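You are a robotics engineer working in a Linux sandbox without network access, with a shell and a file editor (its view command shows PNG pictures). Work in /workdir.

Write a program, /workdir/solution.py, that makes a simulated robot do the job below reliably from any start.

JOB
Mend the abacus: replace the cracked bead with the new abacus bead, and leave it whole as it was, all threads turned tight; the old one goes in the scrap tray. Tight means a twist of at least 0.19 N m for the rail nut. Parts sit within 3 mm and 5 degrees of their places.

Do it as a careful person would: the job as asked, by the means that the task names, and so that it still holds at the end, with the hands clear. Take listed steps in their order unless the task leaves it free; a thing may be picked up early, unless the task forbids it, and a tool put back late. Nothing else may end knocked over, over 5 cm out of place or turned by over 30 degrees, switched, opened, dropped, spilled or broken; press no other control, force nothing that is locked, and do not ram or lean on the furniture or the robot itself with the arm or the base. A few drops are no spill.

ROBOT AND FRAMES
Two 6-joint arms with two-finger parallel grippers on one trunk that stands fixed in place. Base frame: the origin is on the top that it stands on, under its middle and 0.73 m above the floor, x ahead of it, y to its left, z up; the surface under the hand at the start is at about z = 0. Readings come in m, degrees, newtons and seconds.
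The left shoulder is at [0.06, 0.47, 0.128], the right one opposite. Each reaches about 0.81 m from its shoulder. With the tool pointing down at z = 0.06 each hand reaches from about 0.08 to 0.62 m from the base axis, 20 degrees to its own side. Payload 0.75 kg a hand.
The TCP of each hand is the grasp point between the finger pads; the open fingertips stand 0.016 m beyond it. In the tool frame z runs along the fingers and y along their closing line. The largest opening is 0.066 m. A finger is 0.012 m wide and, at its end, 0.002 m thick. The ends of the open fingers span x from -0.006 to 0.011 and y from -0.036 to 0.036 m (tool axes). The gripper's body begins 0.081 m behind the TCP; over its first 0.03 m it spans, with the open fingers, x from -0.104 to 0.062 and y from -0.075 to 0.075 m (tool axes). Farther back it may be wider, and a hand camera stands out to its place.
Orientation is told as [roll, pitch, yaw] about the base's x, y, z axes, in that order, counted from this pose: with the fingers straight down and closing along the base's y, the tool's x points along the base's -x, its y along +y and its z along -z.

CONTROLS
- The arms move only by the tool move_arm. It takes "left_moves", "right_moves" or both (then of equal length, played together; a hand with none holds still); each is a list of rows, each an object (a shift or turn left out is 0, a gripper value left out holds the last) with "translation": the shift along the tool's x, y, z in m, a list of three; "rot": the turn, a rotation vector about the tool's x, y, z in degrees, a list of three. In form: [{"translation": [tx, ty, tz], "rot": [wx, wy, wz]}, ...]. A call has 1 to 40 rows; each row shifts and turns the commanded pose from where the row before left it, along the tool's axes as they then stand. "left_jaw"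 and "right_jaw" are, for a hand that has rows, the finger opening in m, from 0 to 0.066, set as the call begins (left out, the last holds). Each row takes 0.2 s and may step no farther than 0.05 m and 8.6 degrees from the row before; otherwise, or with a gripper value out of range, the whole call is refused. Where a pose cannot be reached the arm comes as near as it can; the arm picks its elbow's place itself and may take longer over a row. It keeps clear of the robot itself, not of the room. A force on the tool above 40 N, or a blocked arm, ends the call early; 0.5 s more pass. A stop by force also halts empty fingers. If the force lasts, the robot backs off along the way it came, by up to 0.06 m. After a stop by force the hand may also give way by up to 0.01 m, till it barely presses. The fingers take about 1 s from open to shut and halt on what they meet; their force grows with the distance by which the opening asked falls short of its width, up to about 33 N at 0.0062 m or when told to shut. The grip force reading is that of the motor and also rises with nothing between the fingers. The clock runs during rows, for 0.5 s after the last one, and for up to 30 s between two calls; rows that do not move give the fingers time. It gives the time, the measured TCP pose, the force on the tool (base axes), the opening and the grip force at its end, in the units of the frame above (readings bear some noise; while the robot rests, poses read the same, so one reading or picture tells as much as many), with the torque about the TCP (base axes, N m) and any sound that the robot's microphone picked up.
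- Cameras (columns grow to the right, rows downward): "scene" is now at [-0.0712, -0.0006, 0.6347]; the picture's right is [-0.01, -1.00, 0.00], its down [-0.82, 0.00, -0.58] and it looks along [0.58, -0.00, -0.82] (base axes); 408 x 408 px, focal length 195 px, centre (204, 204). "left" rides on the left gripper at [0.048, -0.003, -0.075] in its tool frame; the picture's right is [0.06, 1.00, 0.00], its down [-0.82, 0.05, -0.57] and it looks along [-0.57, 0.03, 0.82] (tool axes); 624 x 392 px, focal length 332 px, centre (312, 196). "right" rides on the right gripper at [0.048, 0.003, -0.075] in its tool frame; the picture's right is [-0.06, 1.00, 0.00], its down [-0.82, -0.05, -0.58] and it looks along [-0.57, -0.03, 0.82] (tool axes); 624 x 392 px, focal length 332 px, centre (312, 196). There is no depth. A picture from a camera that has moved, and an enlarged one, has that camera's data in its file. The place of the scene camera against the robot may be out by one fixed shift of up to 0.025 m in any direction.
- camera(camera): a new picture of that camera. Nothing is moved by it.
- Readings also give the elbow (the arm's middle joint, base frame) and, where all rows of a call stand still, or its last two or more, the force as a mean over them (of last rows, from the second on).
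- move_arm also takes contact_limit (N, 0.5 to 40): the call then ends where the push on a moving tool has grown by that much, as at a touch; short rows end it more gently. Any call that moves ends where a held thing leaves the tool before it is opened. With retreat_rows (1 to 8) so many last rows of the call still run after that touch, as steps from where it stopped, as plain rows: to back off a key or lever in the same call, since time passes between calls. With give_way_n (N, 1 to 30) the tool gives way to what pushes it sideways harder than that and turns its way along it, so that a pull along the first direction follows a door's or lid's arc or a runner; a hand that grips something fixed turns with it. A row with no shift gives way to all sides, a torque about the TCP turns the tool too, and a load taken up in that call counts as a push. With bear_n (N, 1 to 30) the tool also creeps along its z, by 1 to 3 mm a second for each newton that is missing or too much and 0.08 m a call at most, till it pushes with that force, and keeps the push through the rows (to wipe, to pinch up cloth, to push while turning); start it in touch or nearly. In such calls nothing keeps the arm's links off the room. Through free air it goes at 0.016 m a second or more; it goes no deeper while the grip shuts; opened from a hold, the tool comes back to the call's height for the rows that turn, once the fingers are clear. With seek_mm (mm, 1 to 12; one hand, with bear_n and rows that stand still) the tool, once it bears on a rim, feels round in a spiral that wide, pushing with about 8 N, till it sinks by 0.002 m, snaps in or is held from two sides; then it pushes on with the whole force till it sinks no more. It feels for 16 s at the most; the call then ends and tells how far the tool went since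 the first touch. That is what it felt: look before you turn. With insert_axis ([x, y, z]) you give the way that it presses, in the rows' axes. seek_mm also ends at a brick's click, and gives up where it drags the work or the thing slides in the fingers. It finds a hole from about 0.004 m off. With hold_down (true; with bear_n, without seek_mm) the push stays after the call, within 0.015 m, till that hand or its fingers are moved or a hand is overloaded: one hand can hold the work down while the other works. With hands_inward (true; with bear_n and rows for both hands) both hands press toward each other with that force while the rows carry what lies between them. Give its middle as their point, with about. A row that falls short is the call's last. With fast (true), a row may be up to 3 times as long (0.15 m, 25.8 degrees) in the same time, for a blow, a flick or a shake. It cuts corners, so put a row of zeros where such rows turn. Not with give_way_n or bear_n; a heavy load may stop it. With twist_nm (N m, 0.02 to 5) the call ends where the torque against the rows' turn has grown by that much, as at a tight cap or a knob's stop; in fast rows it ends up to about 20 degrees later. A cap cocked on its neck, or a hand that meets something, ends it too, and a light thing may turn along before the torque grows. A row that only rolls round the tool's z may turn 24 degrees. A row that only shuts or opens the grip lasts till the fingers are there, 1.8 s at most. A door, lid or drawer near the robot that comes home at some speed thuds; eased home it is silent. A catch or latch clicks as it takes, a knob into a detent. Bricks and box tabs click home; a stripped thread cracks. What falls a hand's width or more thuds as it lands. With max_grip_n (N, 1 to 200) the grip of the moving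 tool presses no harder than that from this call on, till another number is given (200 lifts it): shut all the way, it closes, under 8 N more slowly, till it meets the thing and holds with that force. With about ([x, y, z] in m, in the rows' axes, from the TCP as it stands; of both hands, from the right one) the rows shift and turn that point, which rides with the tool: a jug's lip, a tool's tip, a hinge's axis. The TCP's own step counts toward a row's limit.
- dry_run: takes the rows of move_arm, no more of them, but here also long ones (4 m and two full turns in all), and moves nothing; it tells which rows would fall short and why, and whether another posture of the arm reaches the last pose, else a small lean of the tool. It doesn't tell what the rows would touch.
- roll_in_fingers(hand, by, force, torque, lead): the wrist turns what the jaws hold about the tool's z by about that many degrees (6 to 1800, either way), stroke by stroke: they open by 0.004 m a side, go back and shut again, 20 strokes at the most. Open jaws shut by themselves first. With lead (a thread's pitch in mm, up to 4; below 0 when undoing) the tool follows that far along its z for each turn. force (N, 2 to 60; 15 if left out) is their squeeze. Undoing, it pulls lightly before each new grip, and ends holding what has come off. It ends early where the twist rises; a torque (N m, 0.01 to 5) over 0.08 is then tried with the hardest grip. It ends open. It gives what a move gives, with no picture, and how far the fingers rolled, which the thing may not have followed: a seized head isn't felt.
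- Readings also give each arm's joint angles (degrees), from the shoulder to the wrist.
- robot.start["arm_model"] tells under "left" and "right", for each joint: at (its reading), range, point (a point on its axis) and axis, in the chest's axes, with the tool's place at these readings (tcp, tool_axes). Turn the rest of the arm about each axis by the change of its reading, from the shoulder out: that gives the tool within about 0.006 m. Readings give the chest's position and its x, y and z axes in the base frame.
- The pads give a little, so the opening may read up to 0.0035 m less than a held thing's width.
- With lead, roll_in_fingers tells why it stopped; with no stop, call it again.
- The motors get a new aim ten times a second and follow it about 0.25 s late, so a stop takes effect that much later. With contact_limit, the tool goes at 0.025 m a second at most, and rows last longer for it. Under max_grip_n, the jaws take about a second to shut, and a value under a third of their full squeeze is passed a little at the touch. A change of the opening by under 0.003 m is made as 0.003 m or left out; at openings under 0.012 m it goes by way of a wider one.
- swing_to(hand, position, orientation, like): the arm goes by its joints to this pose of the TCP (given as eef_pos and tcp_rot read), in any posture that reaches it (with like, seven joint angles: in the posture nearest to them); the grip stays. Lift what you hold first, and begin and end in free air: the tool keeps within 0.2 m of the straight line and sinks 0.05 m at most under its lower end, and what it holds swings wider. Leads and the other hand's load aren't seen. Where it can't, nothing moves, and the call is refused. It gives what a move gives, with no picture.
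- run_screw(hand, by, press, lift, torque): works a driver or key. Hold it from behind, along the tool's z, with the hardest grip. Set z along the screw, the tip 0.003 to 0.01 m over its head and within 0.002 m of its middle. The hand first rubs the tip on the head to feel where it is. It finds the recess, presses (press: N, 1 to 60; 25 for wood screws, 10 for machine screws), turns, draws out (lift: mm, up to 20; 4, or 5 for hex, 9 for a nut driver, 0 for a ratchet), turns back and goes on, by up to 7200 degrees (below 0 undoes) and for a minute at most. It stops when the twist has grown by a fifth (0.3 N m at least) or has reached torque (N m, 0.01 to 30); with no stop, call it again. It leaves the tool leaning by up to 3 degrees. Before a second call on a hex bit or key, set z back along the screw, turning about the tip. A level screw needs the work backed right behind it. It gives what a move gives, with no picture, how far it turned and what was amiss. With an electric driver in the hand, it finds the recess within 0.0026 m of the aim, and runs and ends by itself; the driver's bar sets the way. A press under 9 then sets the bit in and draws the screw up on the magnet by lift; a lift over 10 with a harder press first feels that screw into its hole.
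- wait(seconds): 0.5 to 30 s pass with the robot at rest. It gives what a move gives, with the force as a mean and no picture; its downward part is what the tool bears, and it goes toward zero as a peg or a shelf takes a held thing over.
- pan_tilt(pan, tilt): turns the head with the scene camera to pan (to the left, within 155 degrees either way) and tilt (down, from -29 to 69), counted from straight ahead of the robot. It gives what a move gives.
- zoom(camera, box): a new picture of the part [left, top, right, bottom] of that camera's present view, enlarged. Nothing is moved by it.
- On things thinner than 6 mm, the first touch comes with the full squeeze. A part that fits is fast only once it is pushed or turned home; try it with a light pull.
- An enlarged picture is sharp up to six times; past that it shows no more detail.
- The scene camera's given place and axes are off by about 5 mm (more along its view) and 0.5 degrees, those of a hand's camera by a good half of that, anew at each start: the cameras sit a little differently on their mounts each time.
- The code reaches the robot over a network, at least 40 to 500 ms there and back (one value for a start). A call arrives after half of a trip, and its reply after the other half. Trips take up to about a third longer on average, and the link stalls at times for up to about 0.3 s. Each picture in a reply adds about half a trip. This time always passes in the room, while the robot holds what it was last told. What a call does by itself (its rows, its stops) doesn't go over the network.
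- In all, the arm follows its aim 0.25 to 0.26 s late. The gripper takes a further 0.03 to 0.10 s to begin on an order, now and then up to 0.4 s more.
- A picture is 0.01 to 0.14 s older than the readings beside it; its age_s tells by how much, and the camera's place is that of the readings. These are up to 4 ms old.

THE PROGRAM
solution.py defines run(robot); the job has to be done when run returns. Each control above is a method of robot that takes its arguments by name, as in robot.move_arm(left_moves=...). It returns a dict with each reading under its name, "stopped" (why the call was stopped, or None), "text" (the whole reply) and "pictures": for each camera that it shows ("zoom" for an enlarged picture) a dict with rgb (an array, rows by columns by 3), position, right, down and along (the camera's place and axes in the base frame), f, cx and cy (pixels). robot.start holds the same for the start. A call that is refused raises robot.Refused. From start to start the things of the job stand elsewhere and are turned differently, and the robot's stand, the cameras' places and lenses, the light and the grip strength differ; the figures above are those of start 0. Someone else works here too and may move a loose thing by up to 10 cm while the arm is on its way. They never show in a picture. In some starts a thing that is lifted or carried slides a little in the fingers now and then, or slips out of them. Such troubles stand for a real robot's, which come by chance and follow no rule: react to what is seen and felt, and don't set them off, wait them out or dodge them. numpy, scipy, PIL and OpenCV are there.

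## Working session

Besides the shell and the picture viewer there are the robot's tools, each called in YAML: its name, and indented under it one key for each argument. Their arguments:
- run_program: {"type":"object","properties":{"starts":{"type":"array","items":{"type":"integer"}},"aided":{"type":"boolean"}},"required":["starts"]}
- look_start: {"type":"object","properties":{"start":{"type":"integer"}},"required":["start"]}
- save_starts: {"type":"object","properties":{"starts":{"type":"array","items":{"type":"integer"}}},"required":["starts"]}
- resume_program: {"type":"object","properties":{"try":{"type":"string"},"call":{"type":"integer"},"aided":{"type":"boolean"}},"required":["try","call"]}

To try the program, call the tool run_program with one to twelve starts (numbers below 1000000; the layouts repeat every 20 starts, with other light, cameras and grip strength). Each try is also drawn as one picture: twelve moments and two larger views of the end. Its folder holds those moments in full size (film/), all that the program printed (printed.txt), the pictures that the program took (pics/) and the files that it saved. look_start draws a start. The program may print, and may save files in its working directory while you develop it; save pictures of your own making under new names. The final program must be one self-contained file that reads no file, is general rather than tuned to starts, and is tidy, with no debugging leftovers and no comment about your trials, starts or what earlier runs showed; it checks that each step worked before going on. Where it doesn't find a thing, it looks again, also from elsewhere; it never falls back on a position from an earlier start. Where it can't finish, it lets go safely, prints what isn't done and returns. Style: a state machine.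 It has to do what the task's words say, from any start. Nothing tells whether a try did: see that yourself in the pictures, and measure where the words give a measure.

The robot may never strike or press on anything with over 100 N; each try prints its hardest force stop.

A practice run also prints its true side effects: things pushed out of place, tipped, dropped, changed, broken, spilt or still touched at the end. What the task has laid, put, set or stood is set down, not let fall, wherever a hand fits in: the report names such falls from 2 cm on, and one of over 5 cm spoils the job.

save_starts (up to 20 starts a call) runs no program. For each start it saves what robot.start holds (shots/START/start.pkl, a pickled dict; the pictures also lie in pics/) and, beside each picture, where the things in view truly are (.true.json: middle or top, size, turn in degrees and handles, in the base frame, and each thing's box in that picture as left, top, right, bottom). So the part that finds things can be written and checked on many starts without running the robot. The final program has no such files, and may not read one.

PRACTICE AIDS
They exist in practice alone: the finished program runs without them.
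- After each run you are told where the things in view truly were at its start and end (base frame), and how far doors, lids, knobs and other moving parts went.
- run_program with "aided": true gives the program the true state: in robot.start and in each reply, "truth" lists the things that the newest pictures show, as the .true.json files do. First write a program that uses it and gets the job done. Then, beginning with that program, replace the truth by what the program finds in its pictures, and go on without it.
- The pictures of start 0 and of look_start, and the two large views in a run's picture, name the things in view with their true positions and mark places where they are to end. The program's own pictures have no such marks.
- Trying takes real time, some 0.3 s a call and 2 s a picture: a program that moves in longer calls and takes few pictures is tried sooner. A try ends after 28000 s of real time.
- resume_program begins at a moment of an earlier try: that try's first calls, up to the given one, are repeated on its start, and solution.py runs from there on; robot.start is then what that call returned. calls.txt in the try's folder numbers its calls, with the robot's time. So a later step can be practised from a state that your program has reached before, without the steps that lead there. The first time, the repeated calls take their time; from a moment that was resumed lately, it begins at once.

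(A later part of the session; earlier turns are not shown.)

```bash
cd /workdir; cat build.sh; wc -l src/*; cat src/g_job.py
```

```text
#!/bin/sh
# ./build.sh            -> final program;  ./build.sh src/z_debug.py [more] -> with logging
cd /workdir; cat src/[a-g]_*.py "$@" > solution.py; python3 -m py_compile solution.py
    72 src/a_geom.py
   361 src/b_vision.py
   400 src/c_arm.py
   119 src/d_room.py
   310 src/e_eyes.py
   141 src/f_plan.py
   604 src/g_job.py
    47 src/x_drop.py
    46 src/x_drop2.py
    15 src/x_dry.py
    39 src/x_far.py
   124 src/x_insert.py
    36 src/x_jit.py
    61 src/x_tight.py
    99 src/z_debug.py
  2474 total


# ---------------------------------------------------------------- the job
TIGHT = .36         # N m; the job asks for 0.19 at least, and the wrist's friction adds to the reading
LIGHT_GRIP = 9      # N; leaves a loose nut free to find its thread
NUT_JAW = .037
LEAD = .001 / (2 * np.pi)
FREE = .0053        # the rise at which a nut comes off its thread
MOST_TRIES = 30


class Job:
    """A state machine. Each state is a method that returns the next one; `choose` picks the next step from where the parts are."""

    def __init__(self, robot):
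        self.robot, self.belief = robot, Belief()
        self.arms = [Arm(robot, hand, self.belief) for hand in HANDS]
        self.room = Room(self.belief, [arm.chain.shoulder for arm in self.arms])
        self.eyes = Eyes(robot, self.belief, self.room)
        self.plan = Planner(self.arms, self.eyes, self.room)
        self.arm = self.worker = self.part = self.cracked = self.trouble = None
        self.calibrated, self.removal, self.assembly, self.stops = [], [], [], 0

    def run(self):
        state = self.survey
        while state:
            try:
                state = state()
            except (Stopped, self.robot.Refused) as stop:
                print(f'Interrupted in {state.__name__} ({self.part.name if self.part else "no part"}): {str(stop).split(";")[0]}')
                self.stops += 1
                if self.stops < 30:
                    state = self.recover
                else:
                    state = self.fail(f'the arms keep stopping ({stop})') if self.stops < 33 else self.report

    def fail(self, trouble):
        self.trouble = self.trouble or trouble
        return self.finish

    # ------------------------------------------------------------ moves and looks that several states share
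    def travel(self, T, jaw=None):
        arm = self.arm
        off = lambda: np.linalg.norm(arm.miss(arm.within_reach(T))[0][:3])
        arm.follow(self.plan.route(arm, T), jaw)
        if off() > .012:
            arm.set_aim()
            arm.line(T)
            if off() > .02:
                raise Stopped('the hand did not arrive')

    @staticmethod
    def rest_pose(arm):
        return grasp_pose((.25, .42 * arm.side, .32), -.3 * arm.side)

    def use(self, arm):
        """Put this arm to work and the other out of its way."""
        if arm is not self.arm:
            if self.arm:
                self.travel(self.rest_pose(self.arm), WIDE)
            self.arm = arm
        if arm not in self.calibrated:
            self.calibrate()
        return arm

    def abacus_views(self, distance, pitches):
        return self.plan.viewpoints(self.arm, apply(self.belief.abacus, UP * .09), distance, pitches)

    def broadside_views(self):
        """Poses that show the beads from the side: the squarest from either side, then others."""
        views = self.abacus_views(.26, (.35, .15)) or self.abacus_views(.34, (.35, .15, .6))
        skew = lambda T: heading(T) - heading(self.belief.abacus)
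        return sorted(views, key=lambda T: round(abs(np.cos(skew(T))) / .45))[::2]

    def calibrate(self):
        """Learn how the hand truly lies, from two unlike views of the abacus."""
        arm, used = self.arm, []
        for distance in (.34, .27, .27, .4, .34):
            views = [T for T in self.abacus_views(distance, (-.1, .15, .4)) if all(np.cos(heading(T) - yaw) < .8 for yaw, _ in used)]
            if views and sum(seen for _, seen in used) < 2:
                self.travel(views[0], WIDE)
                pic = arm.picture()
                used.append((heading(views[0]), self.eyes.sight(arm, pic)))
                if used[-1][1]:
                    self.room.note(self.eyes.top_view(arm, pic, 0))
        if not any(seen for _, seen in used):
            raise Stopped(f'the {arm.hand} camera does not show the abacus')
        self.calibrated.append(arm)

    def sight(self, without=None):
        return self.eyes.sight(self.arm, self.arm.picture(), without)

    def resight(self):
        """Step back for a clear view of the frame, when a close one has failed."""
        self.belief.jolt()
        for T in self.broadside_views()[:3]:
            self.travel(T)
            if self.sight():
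                break
        return self.choose

    def close_on(self, part, hold):
        """Shut the fingers; True if they hold the part."""
        arm = self.arm
        arm.shut()
        arm.hold = hold
        if not arm.grips(part):
            arm.open(part.width + .014)
            return False
        arm.load, part.where = part, 'hand'
        return True

    def let_go(self, where):
        arm, part = self.arm, self.arm.load
        part.note(arm.T @ arm.hold)
        arm.load, part.where, part.sure = None, where, where == 'lying' and abs(part.tilt) < STEADY
        if where == 'lying':
            part.T[2, 3], part.tilt = 0, part.tilt * (not part.sure)
        arm.open(part.width + .014)

    def lay(self, spot):
        """Lower the load to this pose on the table, and let go."""
        arm, tool = self.arm, spot @ inv(self.arm.hold)
        tool = raised(tool, max(0, .001 - apply(tool, hand_points(0)[:, :3])[:, 2].min()))
        arm.line(raised(tool, -.002), .007, free=False)
        arm.pass_height(tool[2, 3] + .003, -1)
        self.let_go('lying')

    def squarely_held(self):
        hold, wanted = self.arm.hold, self.arm.load.hold()
        along = .02 if self.arm.load.kind == 'rail' else .005
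        return angle_between(hold, wanted) < .09 and (np.abs(hold - wanted)[:3, 3] < (along, .003, .005)).all()

    def nut_tool(self, yaw):
        """The tool pose that has the nut on the wrist's axis, and the fingertips well over the rail."""
        nut = self.part
        return level(nut.T[:2, 3], yaw, nut.home[2] + max(nut.rise, .004)) @ inv(nut.hold()) @ pose((PAD_X, 0, 0))

    def sees_nut(self):
        """Measure where the nut stands on its stud; if it is not there, it counts as lost."""
        arm, nut = self.arm, self.part
        self.belief.jolt()
        pic = arm.picture()
        self.eyes.sight(arm, pic, nut)
        nut.where = 'stud' if self.eyes.find_on_stud(arm, pic, nut) else 'lost'
        return nut.where == 'stud'

    def reach_nut(self, yaw):
        """Bring the open fingers down round the nut; False if it is not on its stud."""
        arm, nut = self.use(self.part.arm), self.part
        nut.note(self.eyes.home(nut))
        if np.linalg.norm(arm.miss(self.nut_tool(yaw))[0] * (1, 1, 1, .03, .03, .03)) > .012:
            self.travel(raised(self.nut_tool(yaw), .022), NUT_JAW)
            if not self.sees_nut():
                return False
            arm.settle(raised(self.nut_tool(yaw), .022), .002, .006, tries=3)
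            arm.line(self.nut_tool(yaw), .008)
        return self.sees_nut()

    def centre_on_nut(self, yaw, across, height):
        arm, tool = self.arm, self.nut_tool(yaw)
        if np.linalg.norm(arm.miss(arm.within_reach(tool))[0][:2]) > .011:
            raise Stopped('the fingers have strayed from the nut')
        arm.settle(tool, across, height, .03, .2, tries=4)

    def swing_open(self, yaw):
        """Swing the open fingers round the nut to this heading, with their tips kept over the rail."""
        arm = self.arm
        if arm.width < NUT_JAW - .003:
            arm.open(NUT_JAW)
        if abs(wrap(yaw - heading(arm.T))) > .2:
            self.centre_on_nut(heading(arm.T), .0035, .003)
            if not arm.pass_height(self.part.home[2] + .019, 1):
                raise Stopped('the fingertips do not rise from the rail')
            arm.roll(arm.roll_toward(yaw))

    def grip_nut(self, yaw, force=FULL_GRIP):
        """Shut the fingers at this heading; True if it is the nut that they hold."""
        self.swing_open(yaw)
        self.centre_on_nut(yaw, .001, .0015)
        self.arm.shut(force)
        self.arm.hold = self.part.hold()
        return self.arm.grips(self.part)

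    def turn_nut(self, start, end, force=FULL_GRIP, push=0):
        """One stroke of the wrist, from one heading to another; the fingers stay shut. False if they missed the nut."""
        arm = self.arm
        if not self.grip_nut(start, force):
            return False
        if push:
            arm.line(raised(arm.T, -push), free=False)
        arm.roll(arm.roll_toward(end))
        return True

    # ------------------------------------------------------------ states: getting to know the scene
    def survey(self):
        for arm in self.arms:
            arm.set_aim()
            arm.follow(arm.route(self.rest_pose(arm), .32), WIDE)
            replies = self.robot.start, self.robot.camera(camera=arm.hand)
            arm.mount = fit_mount(arm.told_mount, [Picture(reply['pictures'][arm.hand]) for reply in replies], WIDE)
        for pan, tilt in ((0, 62), (25, 55), (-25, 55), (0, 45)):
            self.robot.pan_tilt(pan=pan, tilt=tilt)
            T = self.eyes.find_abacus()
            if T is not None:
                self.worker = min(self.arms, key=lambda arm: np.linalg.norm(T[:3, 3] - arm.chain.shoulder))
                facing = np.cos(heading(T) - self.worker.chain.azimuth(T[:3, 3])) < 0
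                self.belief.x[:3] = *T[:2, 3], heading(T) + np.pi * facing
                self.eyes.scan_scene()
                return self.inspect
        return self.fail('the abacus was not found')

    def inspect(self):
        """Find the cracked bead, which has lost its lacquer, and list what has to come off to reach it."""
        arm, eyes, redness = self.use(self.worker), self.eyes, {}
        for T in self.broadside_views()[:4]:
            self.travel(T, WIDE)
            pic = arm.picture()
            if eyes.sight(arm, pic):
                redness.update(eyes.redness(arm, pic))
            order = sorted(redness, key=redness.get)
            if len(order) > 10 and redness[order[1]] - redness[order[0]] > .15:
                break
        else:
            return self.fail('no cracked bead was found')
        rod, tier = order[0]
        old, above = eyes.beads[rod, tier], [eyes.beads[rod, k] for k in TIERS if k > tier]
        self.cracked, new = Part('cracked', 'cracked bead', old.home), Part('bead', 'new bead', old.home, 'lost')
        eyes.parts = [part for part in eyes.parts if part is not old] + [self.cracked, new]
        self.removal = [*eyes.nuts, eyes.rail, *above[::-1], self.cracked]
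        self.assembly = [new, *above, eyes.rail, *eyes.nuts]
        for part in eyes.parts:
            part.arm = self.worker
        for nut in eyes.nuts:
            T = eyes.home(nut, STUD_TOP) @ inv(nut.hold())
            nut.arm = min(self.arms, key=lambda arm: np.linalg.norm(arm.overreach(T)) + .008 * (arm is not self.worker))
        return self.choose

    def due(self):
        """The part that the job goes on with, or None when all is in place."""
        if self.cracked.where == 'abacus':
            return next(part for part in self.removal if part.where in ('abacus', 'stud'))
        if self.cracked.where != 'tray':
            return self.cracked
        return next((part for part in self.assembly if part.where != 'abacus'), None)

    def choose(self):
        if not self.cracked:
            return self.inspect if self.worker else self.survey
        self.part = part = self.arm.load or next(iter(self.eyes.those('lost') + self.perched()), None) or self.due()
        if not part:
            return self.check
        part.tries += 1
        if part.tries > MOST_TRIES:
            return self.fail(f'there were too many attempts with the {part.name}')
        if part.where == 'hand':
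            if part is self.cracked:
                return self.scrap
            return self.put_on if part is self.due() and self.arm is part.arm and self.squarely_held() else self.set_down
        if part.where in ('lost', 'lying'):
            return self.search if part.where == 'lost' else self.pick_up
        if part.kind == 'nut':
            return self.unscrew if self.cracked.where == 'abacus' else self.screw_on
        return self.take_off

    def perched(self):
        """The parts that lie on top of the frame, in the way of the work."""
        return [part for part in self.eyes.those('lying') if part.T[2, 3] > .1]

    def seek(self, spots, found):
        """Look at some spots of the table, then over all of it, then into the corners left unseen, until `found` holds."""
        eyes, seen = self.eyes, np.zeros(XY.shape[:2], bool)
        wanted = self.room.in_reach & (self.room.span < .62) & ~patch(self.belief.abacus, BOARD - .02)
        for k in range(20):
            if k == len(spots):
                self.travel(self.rest_pose(self.arm))
                seen |= ndimage.binary_erosion(eyes.scan_scene(), iterations=12)
            else:
                unseen = ndimage.gaussian_filter(1. * (wanted & ~seen & (self.room.bare | ~self.room.taken)), 12)
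                if unseen.max() < .06:
                    break
                xy = spots[k] if k < len(spots) else XY[np.unravel_index(unseen.argmax(), unseen.shape)]
                seen |= np.linalg.norm(XY - xy, axis=2) < .03
                view = self.plan.table_view(xy, [self.arm] + [arm for arm in self.arms if arm is not self.arm and not self.arm.load])
                if view:
                    self.use(view[0])
                    self.travel(view[1], None if self.arm.load else WIDE)
                    seen |= ndimage.binary_erosion(eyes.scan_hand(self.arm, self.arm.picture()), iterations=7)
            if found():
                return True
        return False

    def search(self):
        """Look for a lost part: on the abacus if it was last there, then round where it was last known, then anywhere."""
        part, eyes = self.part, self.eyes
        spots, home = [] if part.T is None else [part.T[:2, 3]], eyes.home(part)[:3, 3]
        if spots and np.linalg.norm(spots[0] - home[:2]) < .06:
            arm = self.use(part.arm if part.kind == 'nut' else self.worker)
            self.belief.jolt()
            views = self.plan.viewpoints(arm, home, .19, (.3, .1))
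            for T in sorted(views, key=lambda T: round(abs(np.cos(heading(T) - heading(self.belief.abacus))) / .45))[:4:2]:
                self.travel(T, WIDE)
                pic = arm.picture()
                eyes.sight(arm, pic, part)
                eyes.find_on_abacus(arm, pic, part)
                eyes.scan_hand(arm, pic)
                if part.where != 'lost':
                    return self.choose
            spots = [apply(eyes.home(part), (0, side * .055, 0))[:2] for side in (-1, 1)]
        return self.choose if self.seek(spots, lambda: part.where != 'lost') else self.fail(f'the {part.name} was not found within reach')

    # ------------------------------------------------------------ states: taking apart
    def unscrew(self):
        nut, (look, low, high) = self.part, self.plan.stroke(self.part)
        last = high if look > low else look + np.pi      # the last stroke ends with the camera broadside
        if not self.reach_nut(look):
            return self.choose
        rise = nut.rise
        for _ in range(12):
            if rise + (last - low) * LEAD > FREE + .0005:
                break
            rise += self.turn_nut(low, high, FULL_GRIP if rise < .002 else LIGHT_GRIP) * (high - low) * LEAD
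            self.swing_open(look)
            if not self.sees_nut():
                return self.choose
            rise = (rise + nut.rise) / 2
        if self.turn_nut(low, last - 1, LIGHT_GRIP):
            self.arm.shut()
        return self.lift_nut

    def lift_nut(self):
        """Lift the nut while turning on; if the frame comes along, put it back and let go."""
        arm, nut = self.arm, self.part
        start, arm.hold = arm.T @ pose(R=rot(-UP)), inv(arm.T) @ level(nut.T[:2, 3], heading(arm.T), nut.home[2] + FREE)
        if not arm.grips(nut):
            return self.recover
        arm.load, nut.where = nut, 'hand'
        arm.line(raised(start, .011), free=False)
        arm.pass_height(start[2, 3] + .007, 1)
        seen = self.eyes.load_on_frame(arm)
        if seen is None or seen[2, 3] < nut.home[2] + FREE + .0025:
            arm.line(start, .004, free=False)
            if arm.slide_in(self.eyes.home(nut, nut.entry, heading(arm.T)) @ inv(arm.hold)):
                self.let_go('stud')
        arm.line(raised(start, .025), free=False)
        arm.pass_height(STUD_TOP + .025, 1)
        self.belief.jolt()
        return self.choose

    def take_off(self):
        part = self.part
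        arm, hold = self.use(self.worker), part.hold()
        tool = lambda height=None: self.eyes.home(part, height) @ inv(hold)
        self.travel(tool(part.entry + .012), part.width + .014)
        if not self.sight():
            return self.resight
        arm.settle(tool(part.entry + .012), .0015, .004)
        arm.line(tool())
        self.sight()
        arm.settle(tool(), .0008, .001, .012, .012)
        if self.close_on(part, hold):
            arm.line(tool(part.entry + .012), .006, free=False)
            self.eyes.gauge(arm, arm.picture())
        else:
            arm.line(tool(part.entry + .012))
            part.where, part.T = 'lost', self.eyes.home(part)
        self.belief.jolt()
        return self.choose

    # ------------------------------------------------------------ states: the table and the tray
    def set_down(self):
        arm, part, eyes = self.arm, self.part, self.eyes
        spot = self.plan.spot(arm, eyes.tray[:2, 3] if part is self.cracked and eyes.tray is not None else eyes.home(part)[:2, 3])
        if spot is None:
            return self.fail(f'there is no free spot for the {part.name}')
        self.travel(raised(spot @ inv(arm.hold), HOVER))
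        pic, planned = arm.picture(), arm.hold
        eyes.gauge(arm, pic)
        view = eyes.top_view(arm, pic, 0)
        around = view.seen & patch(level(spot[:2, 3], heading(spot)), part.spine[-1, :2] + .035)
        if (view.green[around] < .5).sum() > max(.15 * around.sum(), 25):
            self.room.bare &= ~(around & (view.green < .5))
            return self.choose
        if angle_between(planned, arm.hold) > .15:
            return self.choose
        self.lay(spot)
        arm.line(raised(arm.T, HOVER))
        if not eyes.find_lying(arm, part):
            part.where = 'lost'
        return self.choose

    def pick_up(self):
        part, eyes = self.part, self.eyes
        grasp = self.plan.grasp(part, part.T) or part.sure and self.plan.grasp(part, part.T, leeway=.03)
        if not grasp:
            return self.make_room if part.sure else self.look_closer
        (arm, grip, hold), planned = grasp, (part.T, part.tilt)
        self.use(arm)
        part.slips.append(part.T @ grip)
        self.travel(raised(part.T @ grip, HOVER), part.width + .014)
        for height in (.014, 0):
            found, moved = eyes.find_lying(arm, part), gap(part.T, planned[0])
            if not found or np.linalg.norm(moved[:3]) > .02 or abs(moved[5]) > .3 or abs(wrap(part.tilt - planned[1])) > .3:
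                part.slips.pop()
                return self.choose if found else self.doubt
            tool = raised(part.T @ grip, height)
            arm.line(tool, .007)
            arm.settle(tool, .0012 + height / 10, .0012 + height / 5, tries=4)
        held = self.close_on(part, hold)
        arm.line(raised(tool, HOVER), .008, free=False)
        if held:
            eyes.gauge(arm, arm.picture())
            part.slips.clear()
        else:
            part.sure = False
        return self.choose

    def look_closer(self):
        """A part seems to lie where it cannot be taken; see whether that is so."""
        view = self.plan.table_view(self.part.T[:2, 3], self.arms)
        if not view:
            return self.rule_out
        self.use(view[0])
        self.travel(view[1], WIDE)
        return self.choose if self.eyes.find_lying(self.arm, self.part) else self.doubt

    def doubt(self):
        """A close look has not shown the part; search again."""
        self.eyes.mistakes.append(self.part.T[:2, 3])
        self.part.where = 'lost'
        return self.choose

    def make_room(self):
        """Move a neighbour that is in the way of the fingers."""
        part = self.part
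        for other in self.eyes.those('lying'):
            apart = np.linalg.norm(apply(other.T, other.spine)[:, None] - apply(part.T, part.spine), axis=2).min()
            if other is not part and apart < .044 and self.plan.grasp(other, other.T):
                self.part = other
                return self.pick_up
        return self.rule_out

    def rule_out(self):
        """Give up this find, and look elsewhere."""
        self.eyes.mistakes.append(self.part.T[:2, 3])
        return self.doubt

    def scrap(self):
        arm, part, eyes = self.arm, self.part, self.eyes
        if eyes.tray is None and not self.seek([], lambda: eyes.tray is not None):
            return self.fail('the scrap tray was not found')
        tool = self.plan.over_tray(arm, part, arm.hold)
        if tool is None:
            able = [other for other in self.arms if self.plan.over_tray(other, part, part.hold()) is not None]
            if not able:
                return self.fail('the scrap tray is out of reach')
            part.arm = able[0]
            return self.set_down
        self.travel(tool @ pose(-.1 * UP))
        if not eyes.sees_tray(eyes.top_view(arm, arm.picture(), TRAY_H * .7)):
            last, eyes.tray = eyes.tray[:2, 3], None
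            return self.choose if self.seek([last], lambda: eyes.tray is not None) else self.fail('the scrap tray was not found')
        arm.line(raised(tool, .035))
        arm.settle(raised(tool, .035), .003, .003, tries=2)
        arm.line(tool, .007, free=False)
        self.let_go('tray')
        arm.line(raised(tool, .06), jaw=.04)
        arm.open(WIDE)
        if not eyes.in_tray(eyes.top_view(arm, arm.picture(), .012)):
            part.where = 'lost'
        return self.choose

    # ------------------------------------------------------------ states: putting together
    def put_on(self):
        arm, part, eyes = self.arm, self.part, self.eyes
        yaw = self.plan.stroke(part)[0] if part.kind == 'nut' else None
        tool = lambda height, shift=(0, 0, 0): eyes.home(part, height, yaw) @ pose(shift) @ inv(arm.hold)
        toward_arm = np.sign(apply(inv(self.belief.abacus), arm.chain.shoulder)[1])
        aside = (0, .032 * toward_arm, 0) if part.kind == 'rail' else (.015, 0, 0)
        if np.linalg.norm(arm.miss(tool(part.entry))[0][:2]) > .01:
            self.travel(tool(part.entry + .016, aside))
        else:
            arm.line(tool(part.entry + .016, aside))
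        pic = arm.picture()
        if not eyes.gauge(arm, pic) or not self.squarely_held():
            return self.set_down
        if not eyes.sight(arm, pic):
            return self.resight
        arm.line(tool(part.entry + .009))
        if not eyes.gauge(arm, arm.picture()) or not self.squarely_held():
            return self.set_down
        if part.kind == 'rail':
            arm.settle(tool(part.entry + .004), .0006, .0015, .012, .003, tries=8)
        else:
            arm.settle(tool(part.entry + .004), .001, .0015, .02, .1, tries=3)
        arm.line(tool(part.entry - .004), .003, free=False)
        self.belief.jolt()
        seat = part.home[2] + {'nut': FREE, 'rail': 0}.get(part.kind, .004)
        if arm.slide_in(tool(part.entry)) and self.has_sunk(part.entry - .002):
            arm.line(tool(seat - .002), .005, free=False)
            arm.pass_height(tool(seat + (.0015 if part.kind == 'rail' else .003))[2, 3], -1)
            if self.has_sunk(seat + (.002 if part.kind == 'rail' else .004)):
                part.rise = FREE * (part.kind == 'nut')
                self.let_go('stud' if part.kind == 'nut' else 'abacus')
                arm.line(self.nut_tool(yaw) if part.kind == 'nut' else raised(arm.T, part.entry + .012 - part.home[2]))
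                return self.choose
        arm.line(tool(part.entry + .012), .005, free=False)
        part.misses += 1
        return self.choose if part.misses % 3 else self.set_down

    def has_sunk(self, height):
        """Whether the load is round its rod or studs, and all of it lower than this."""
        part = self.part
        seen = self.eyes.load_on_frame(self.arm)
        if seen is None:
            seen = inv(self.belief.abacus) @ self.arm.T @ self.arm.hold
        return apply(seen, part.spine)[:, 2].max() < height and np.linalg.norm((seen[:3, 3] - part.home)[:2]) < .004

    def screw_on(self):
        """Run the nut down with a light grip till it is about a turn from its seat."""
        nut, (look, low, high) = self.part, self.plan.stroke(self.part)
        if not self.reach_nut(look):
            return self.choose
        for _ in range(10):
            if nut.rise < .001:
                return self.tighten
            self.turn_nut(high, low, LIGHT_GRIP, push=.002 * (nut.rise > FREE - .0008))
            self.swing_open(look)
            if not self.sees_nut():
                break
        return self.choose

    def tighten(self):
        """Turn the nut on with the hardest grip till it holds against the twist, and see that it sits on the rail."""
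        arm, nut, (look, low, high) = self.arm, self.part, self.plan.stroke(self.part)
        twists = [0]
        for _ in range(6):
            if self.grip_nut(high):
                twists.append(arm.wring(arm.roll_toward(low), TIGHT, max(twists) > TIGHT / 3))
            self.swing_open(look)
            if not self.sees_nut() or nut.rise > .002:
                break
            if max(twists) > TIGHT or sum(twist > .78 * TIGHT for twist in twists) > 2:      # fingers with a weak grip slip sooner
                nut.where, nut.rise, nut.twist = 'abacus', 0, max(twists)
                break
        return self.choose

    # ------------------------------------------------------------ states: trouble and the end
    def recover(self):
        """After a stop: see whether the load is still there, and back off upward."""
        for arm in self.arms:
            arm.read(self.robot.wait(seconds=.5))
        arm = self.arm
        if arm:
            if arm.load and not arm.grips(arm.load):
                self.let_go('lost')
            elif not arm.load and self.part:
                arm.open(max(arm.width, self.part.width + .014))
            on_frame = np.abs(apply(inv(self.belief.abacus), arm.T[:3, 3])[1]) < .02
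            if arm.load and arm.load.kind == 'nut' and on_frame and self.cracked.where == 'abacus' and arm.T[2, 3] < STUD_TOP + .019:
                self.let_go('stud')
            height = max(arm.T[2, 3] + .03, .21 * on_frame)
            arm.line(raised(arm.T, height - arm.T[2, 3]), free=False)
            arm.pass_height(height - .008, 1)
            arm.set_aim()
        self.belief.jolt()
        return self.finish if self.trouble else self.choose

    def check(self):
        """Look the abacus over: no bead may be pale or missing."""
        arm, eyes = self.use(self.worker), self.eyes
        for T in self.broadside_views()[:4]:
            self.travel(T, WIDE)
            pic = arm.picture()
            redness = eyes.redness(arm, pic) if eyes.sight(arm, pic) else {}
            if len(redness) > 15 and min(redness.values()) > .7 * np.median(list(redness.values())):
                return self.finish
        return self.fail('the beads do not all show at their places')

    def finish(self):
        """Put down anything still held, and take the hand out of the way."""
        arm = self.arm
        if arm and arm.load:
            arm.load.arm = arm
            spot = self.plan.spot(arm, arm.T[:2, 3])
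            if spot is not None:
                self.travel(raised(spot @ inv(arm.hold), HOVER))
                self.lay(spot)
        if arm:
            self.travel(self.rest_pose(arm))
        return self.report

    def report(self):
        if self.trouble:
            undone = [f'the {part.name} is not in its place' for part in self.assembly if part.where != 'abacus']
            undone += ['the cracked bead is not in the scrap tray'] * (not self.cracked or self.cracked.where != 'tray')
            print('; '.join([f'Not done: {self.trouble}'] + undone) + '.')
        else:
            twists = ' and '.join(f'{nut.twist:.2f}' for nut in self.eyes.nuts)
            print(f'The abacus is mended, its nuts held against {twists} N m, and the cracked bead is in the scrap tray.')


def run(robot):
    Job(robot).run()
```

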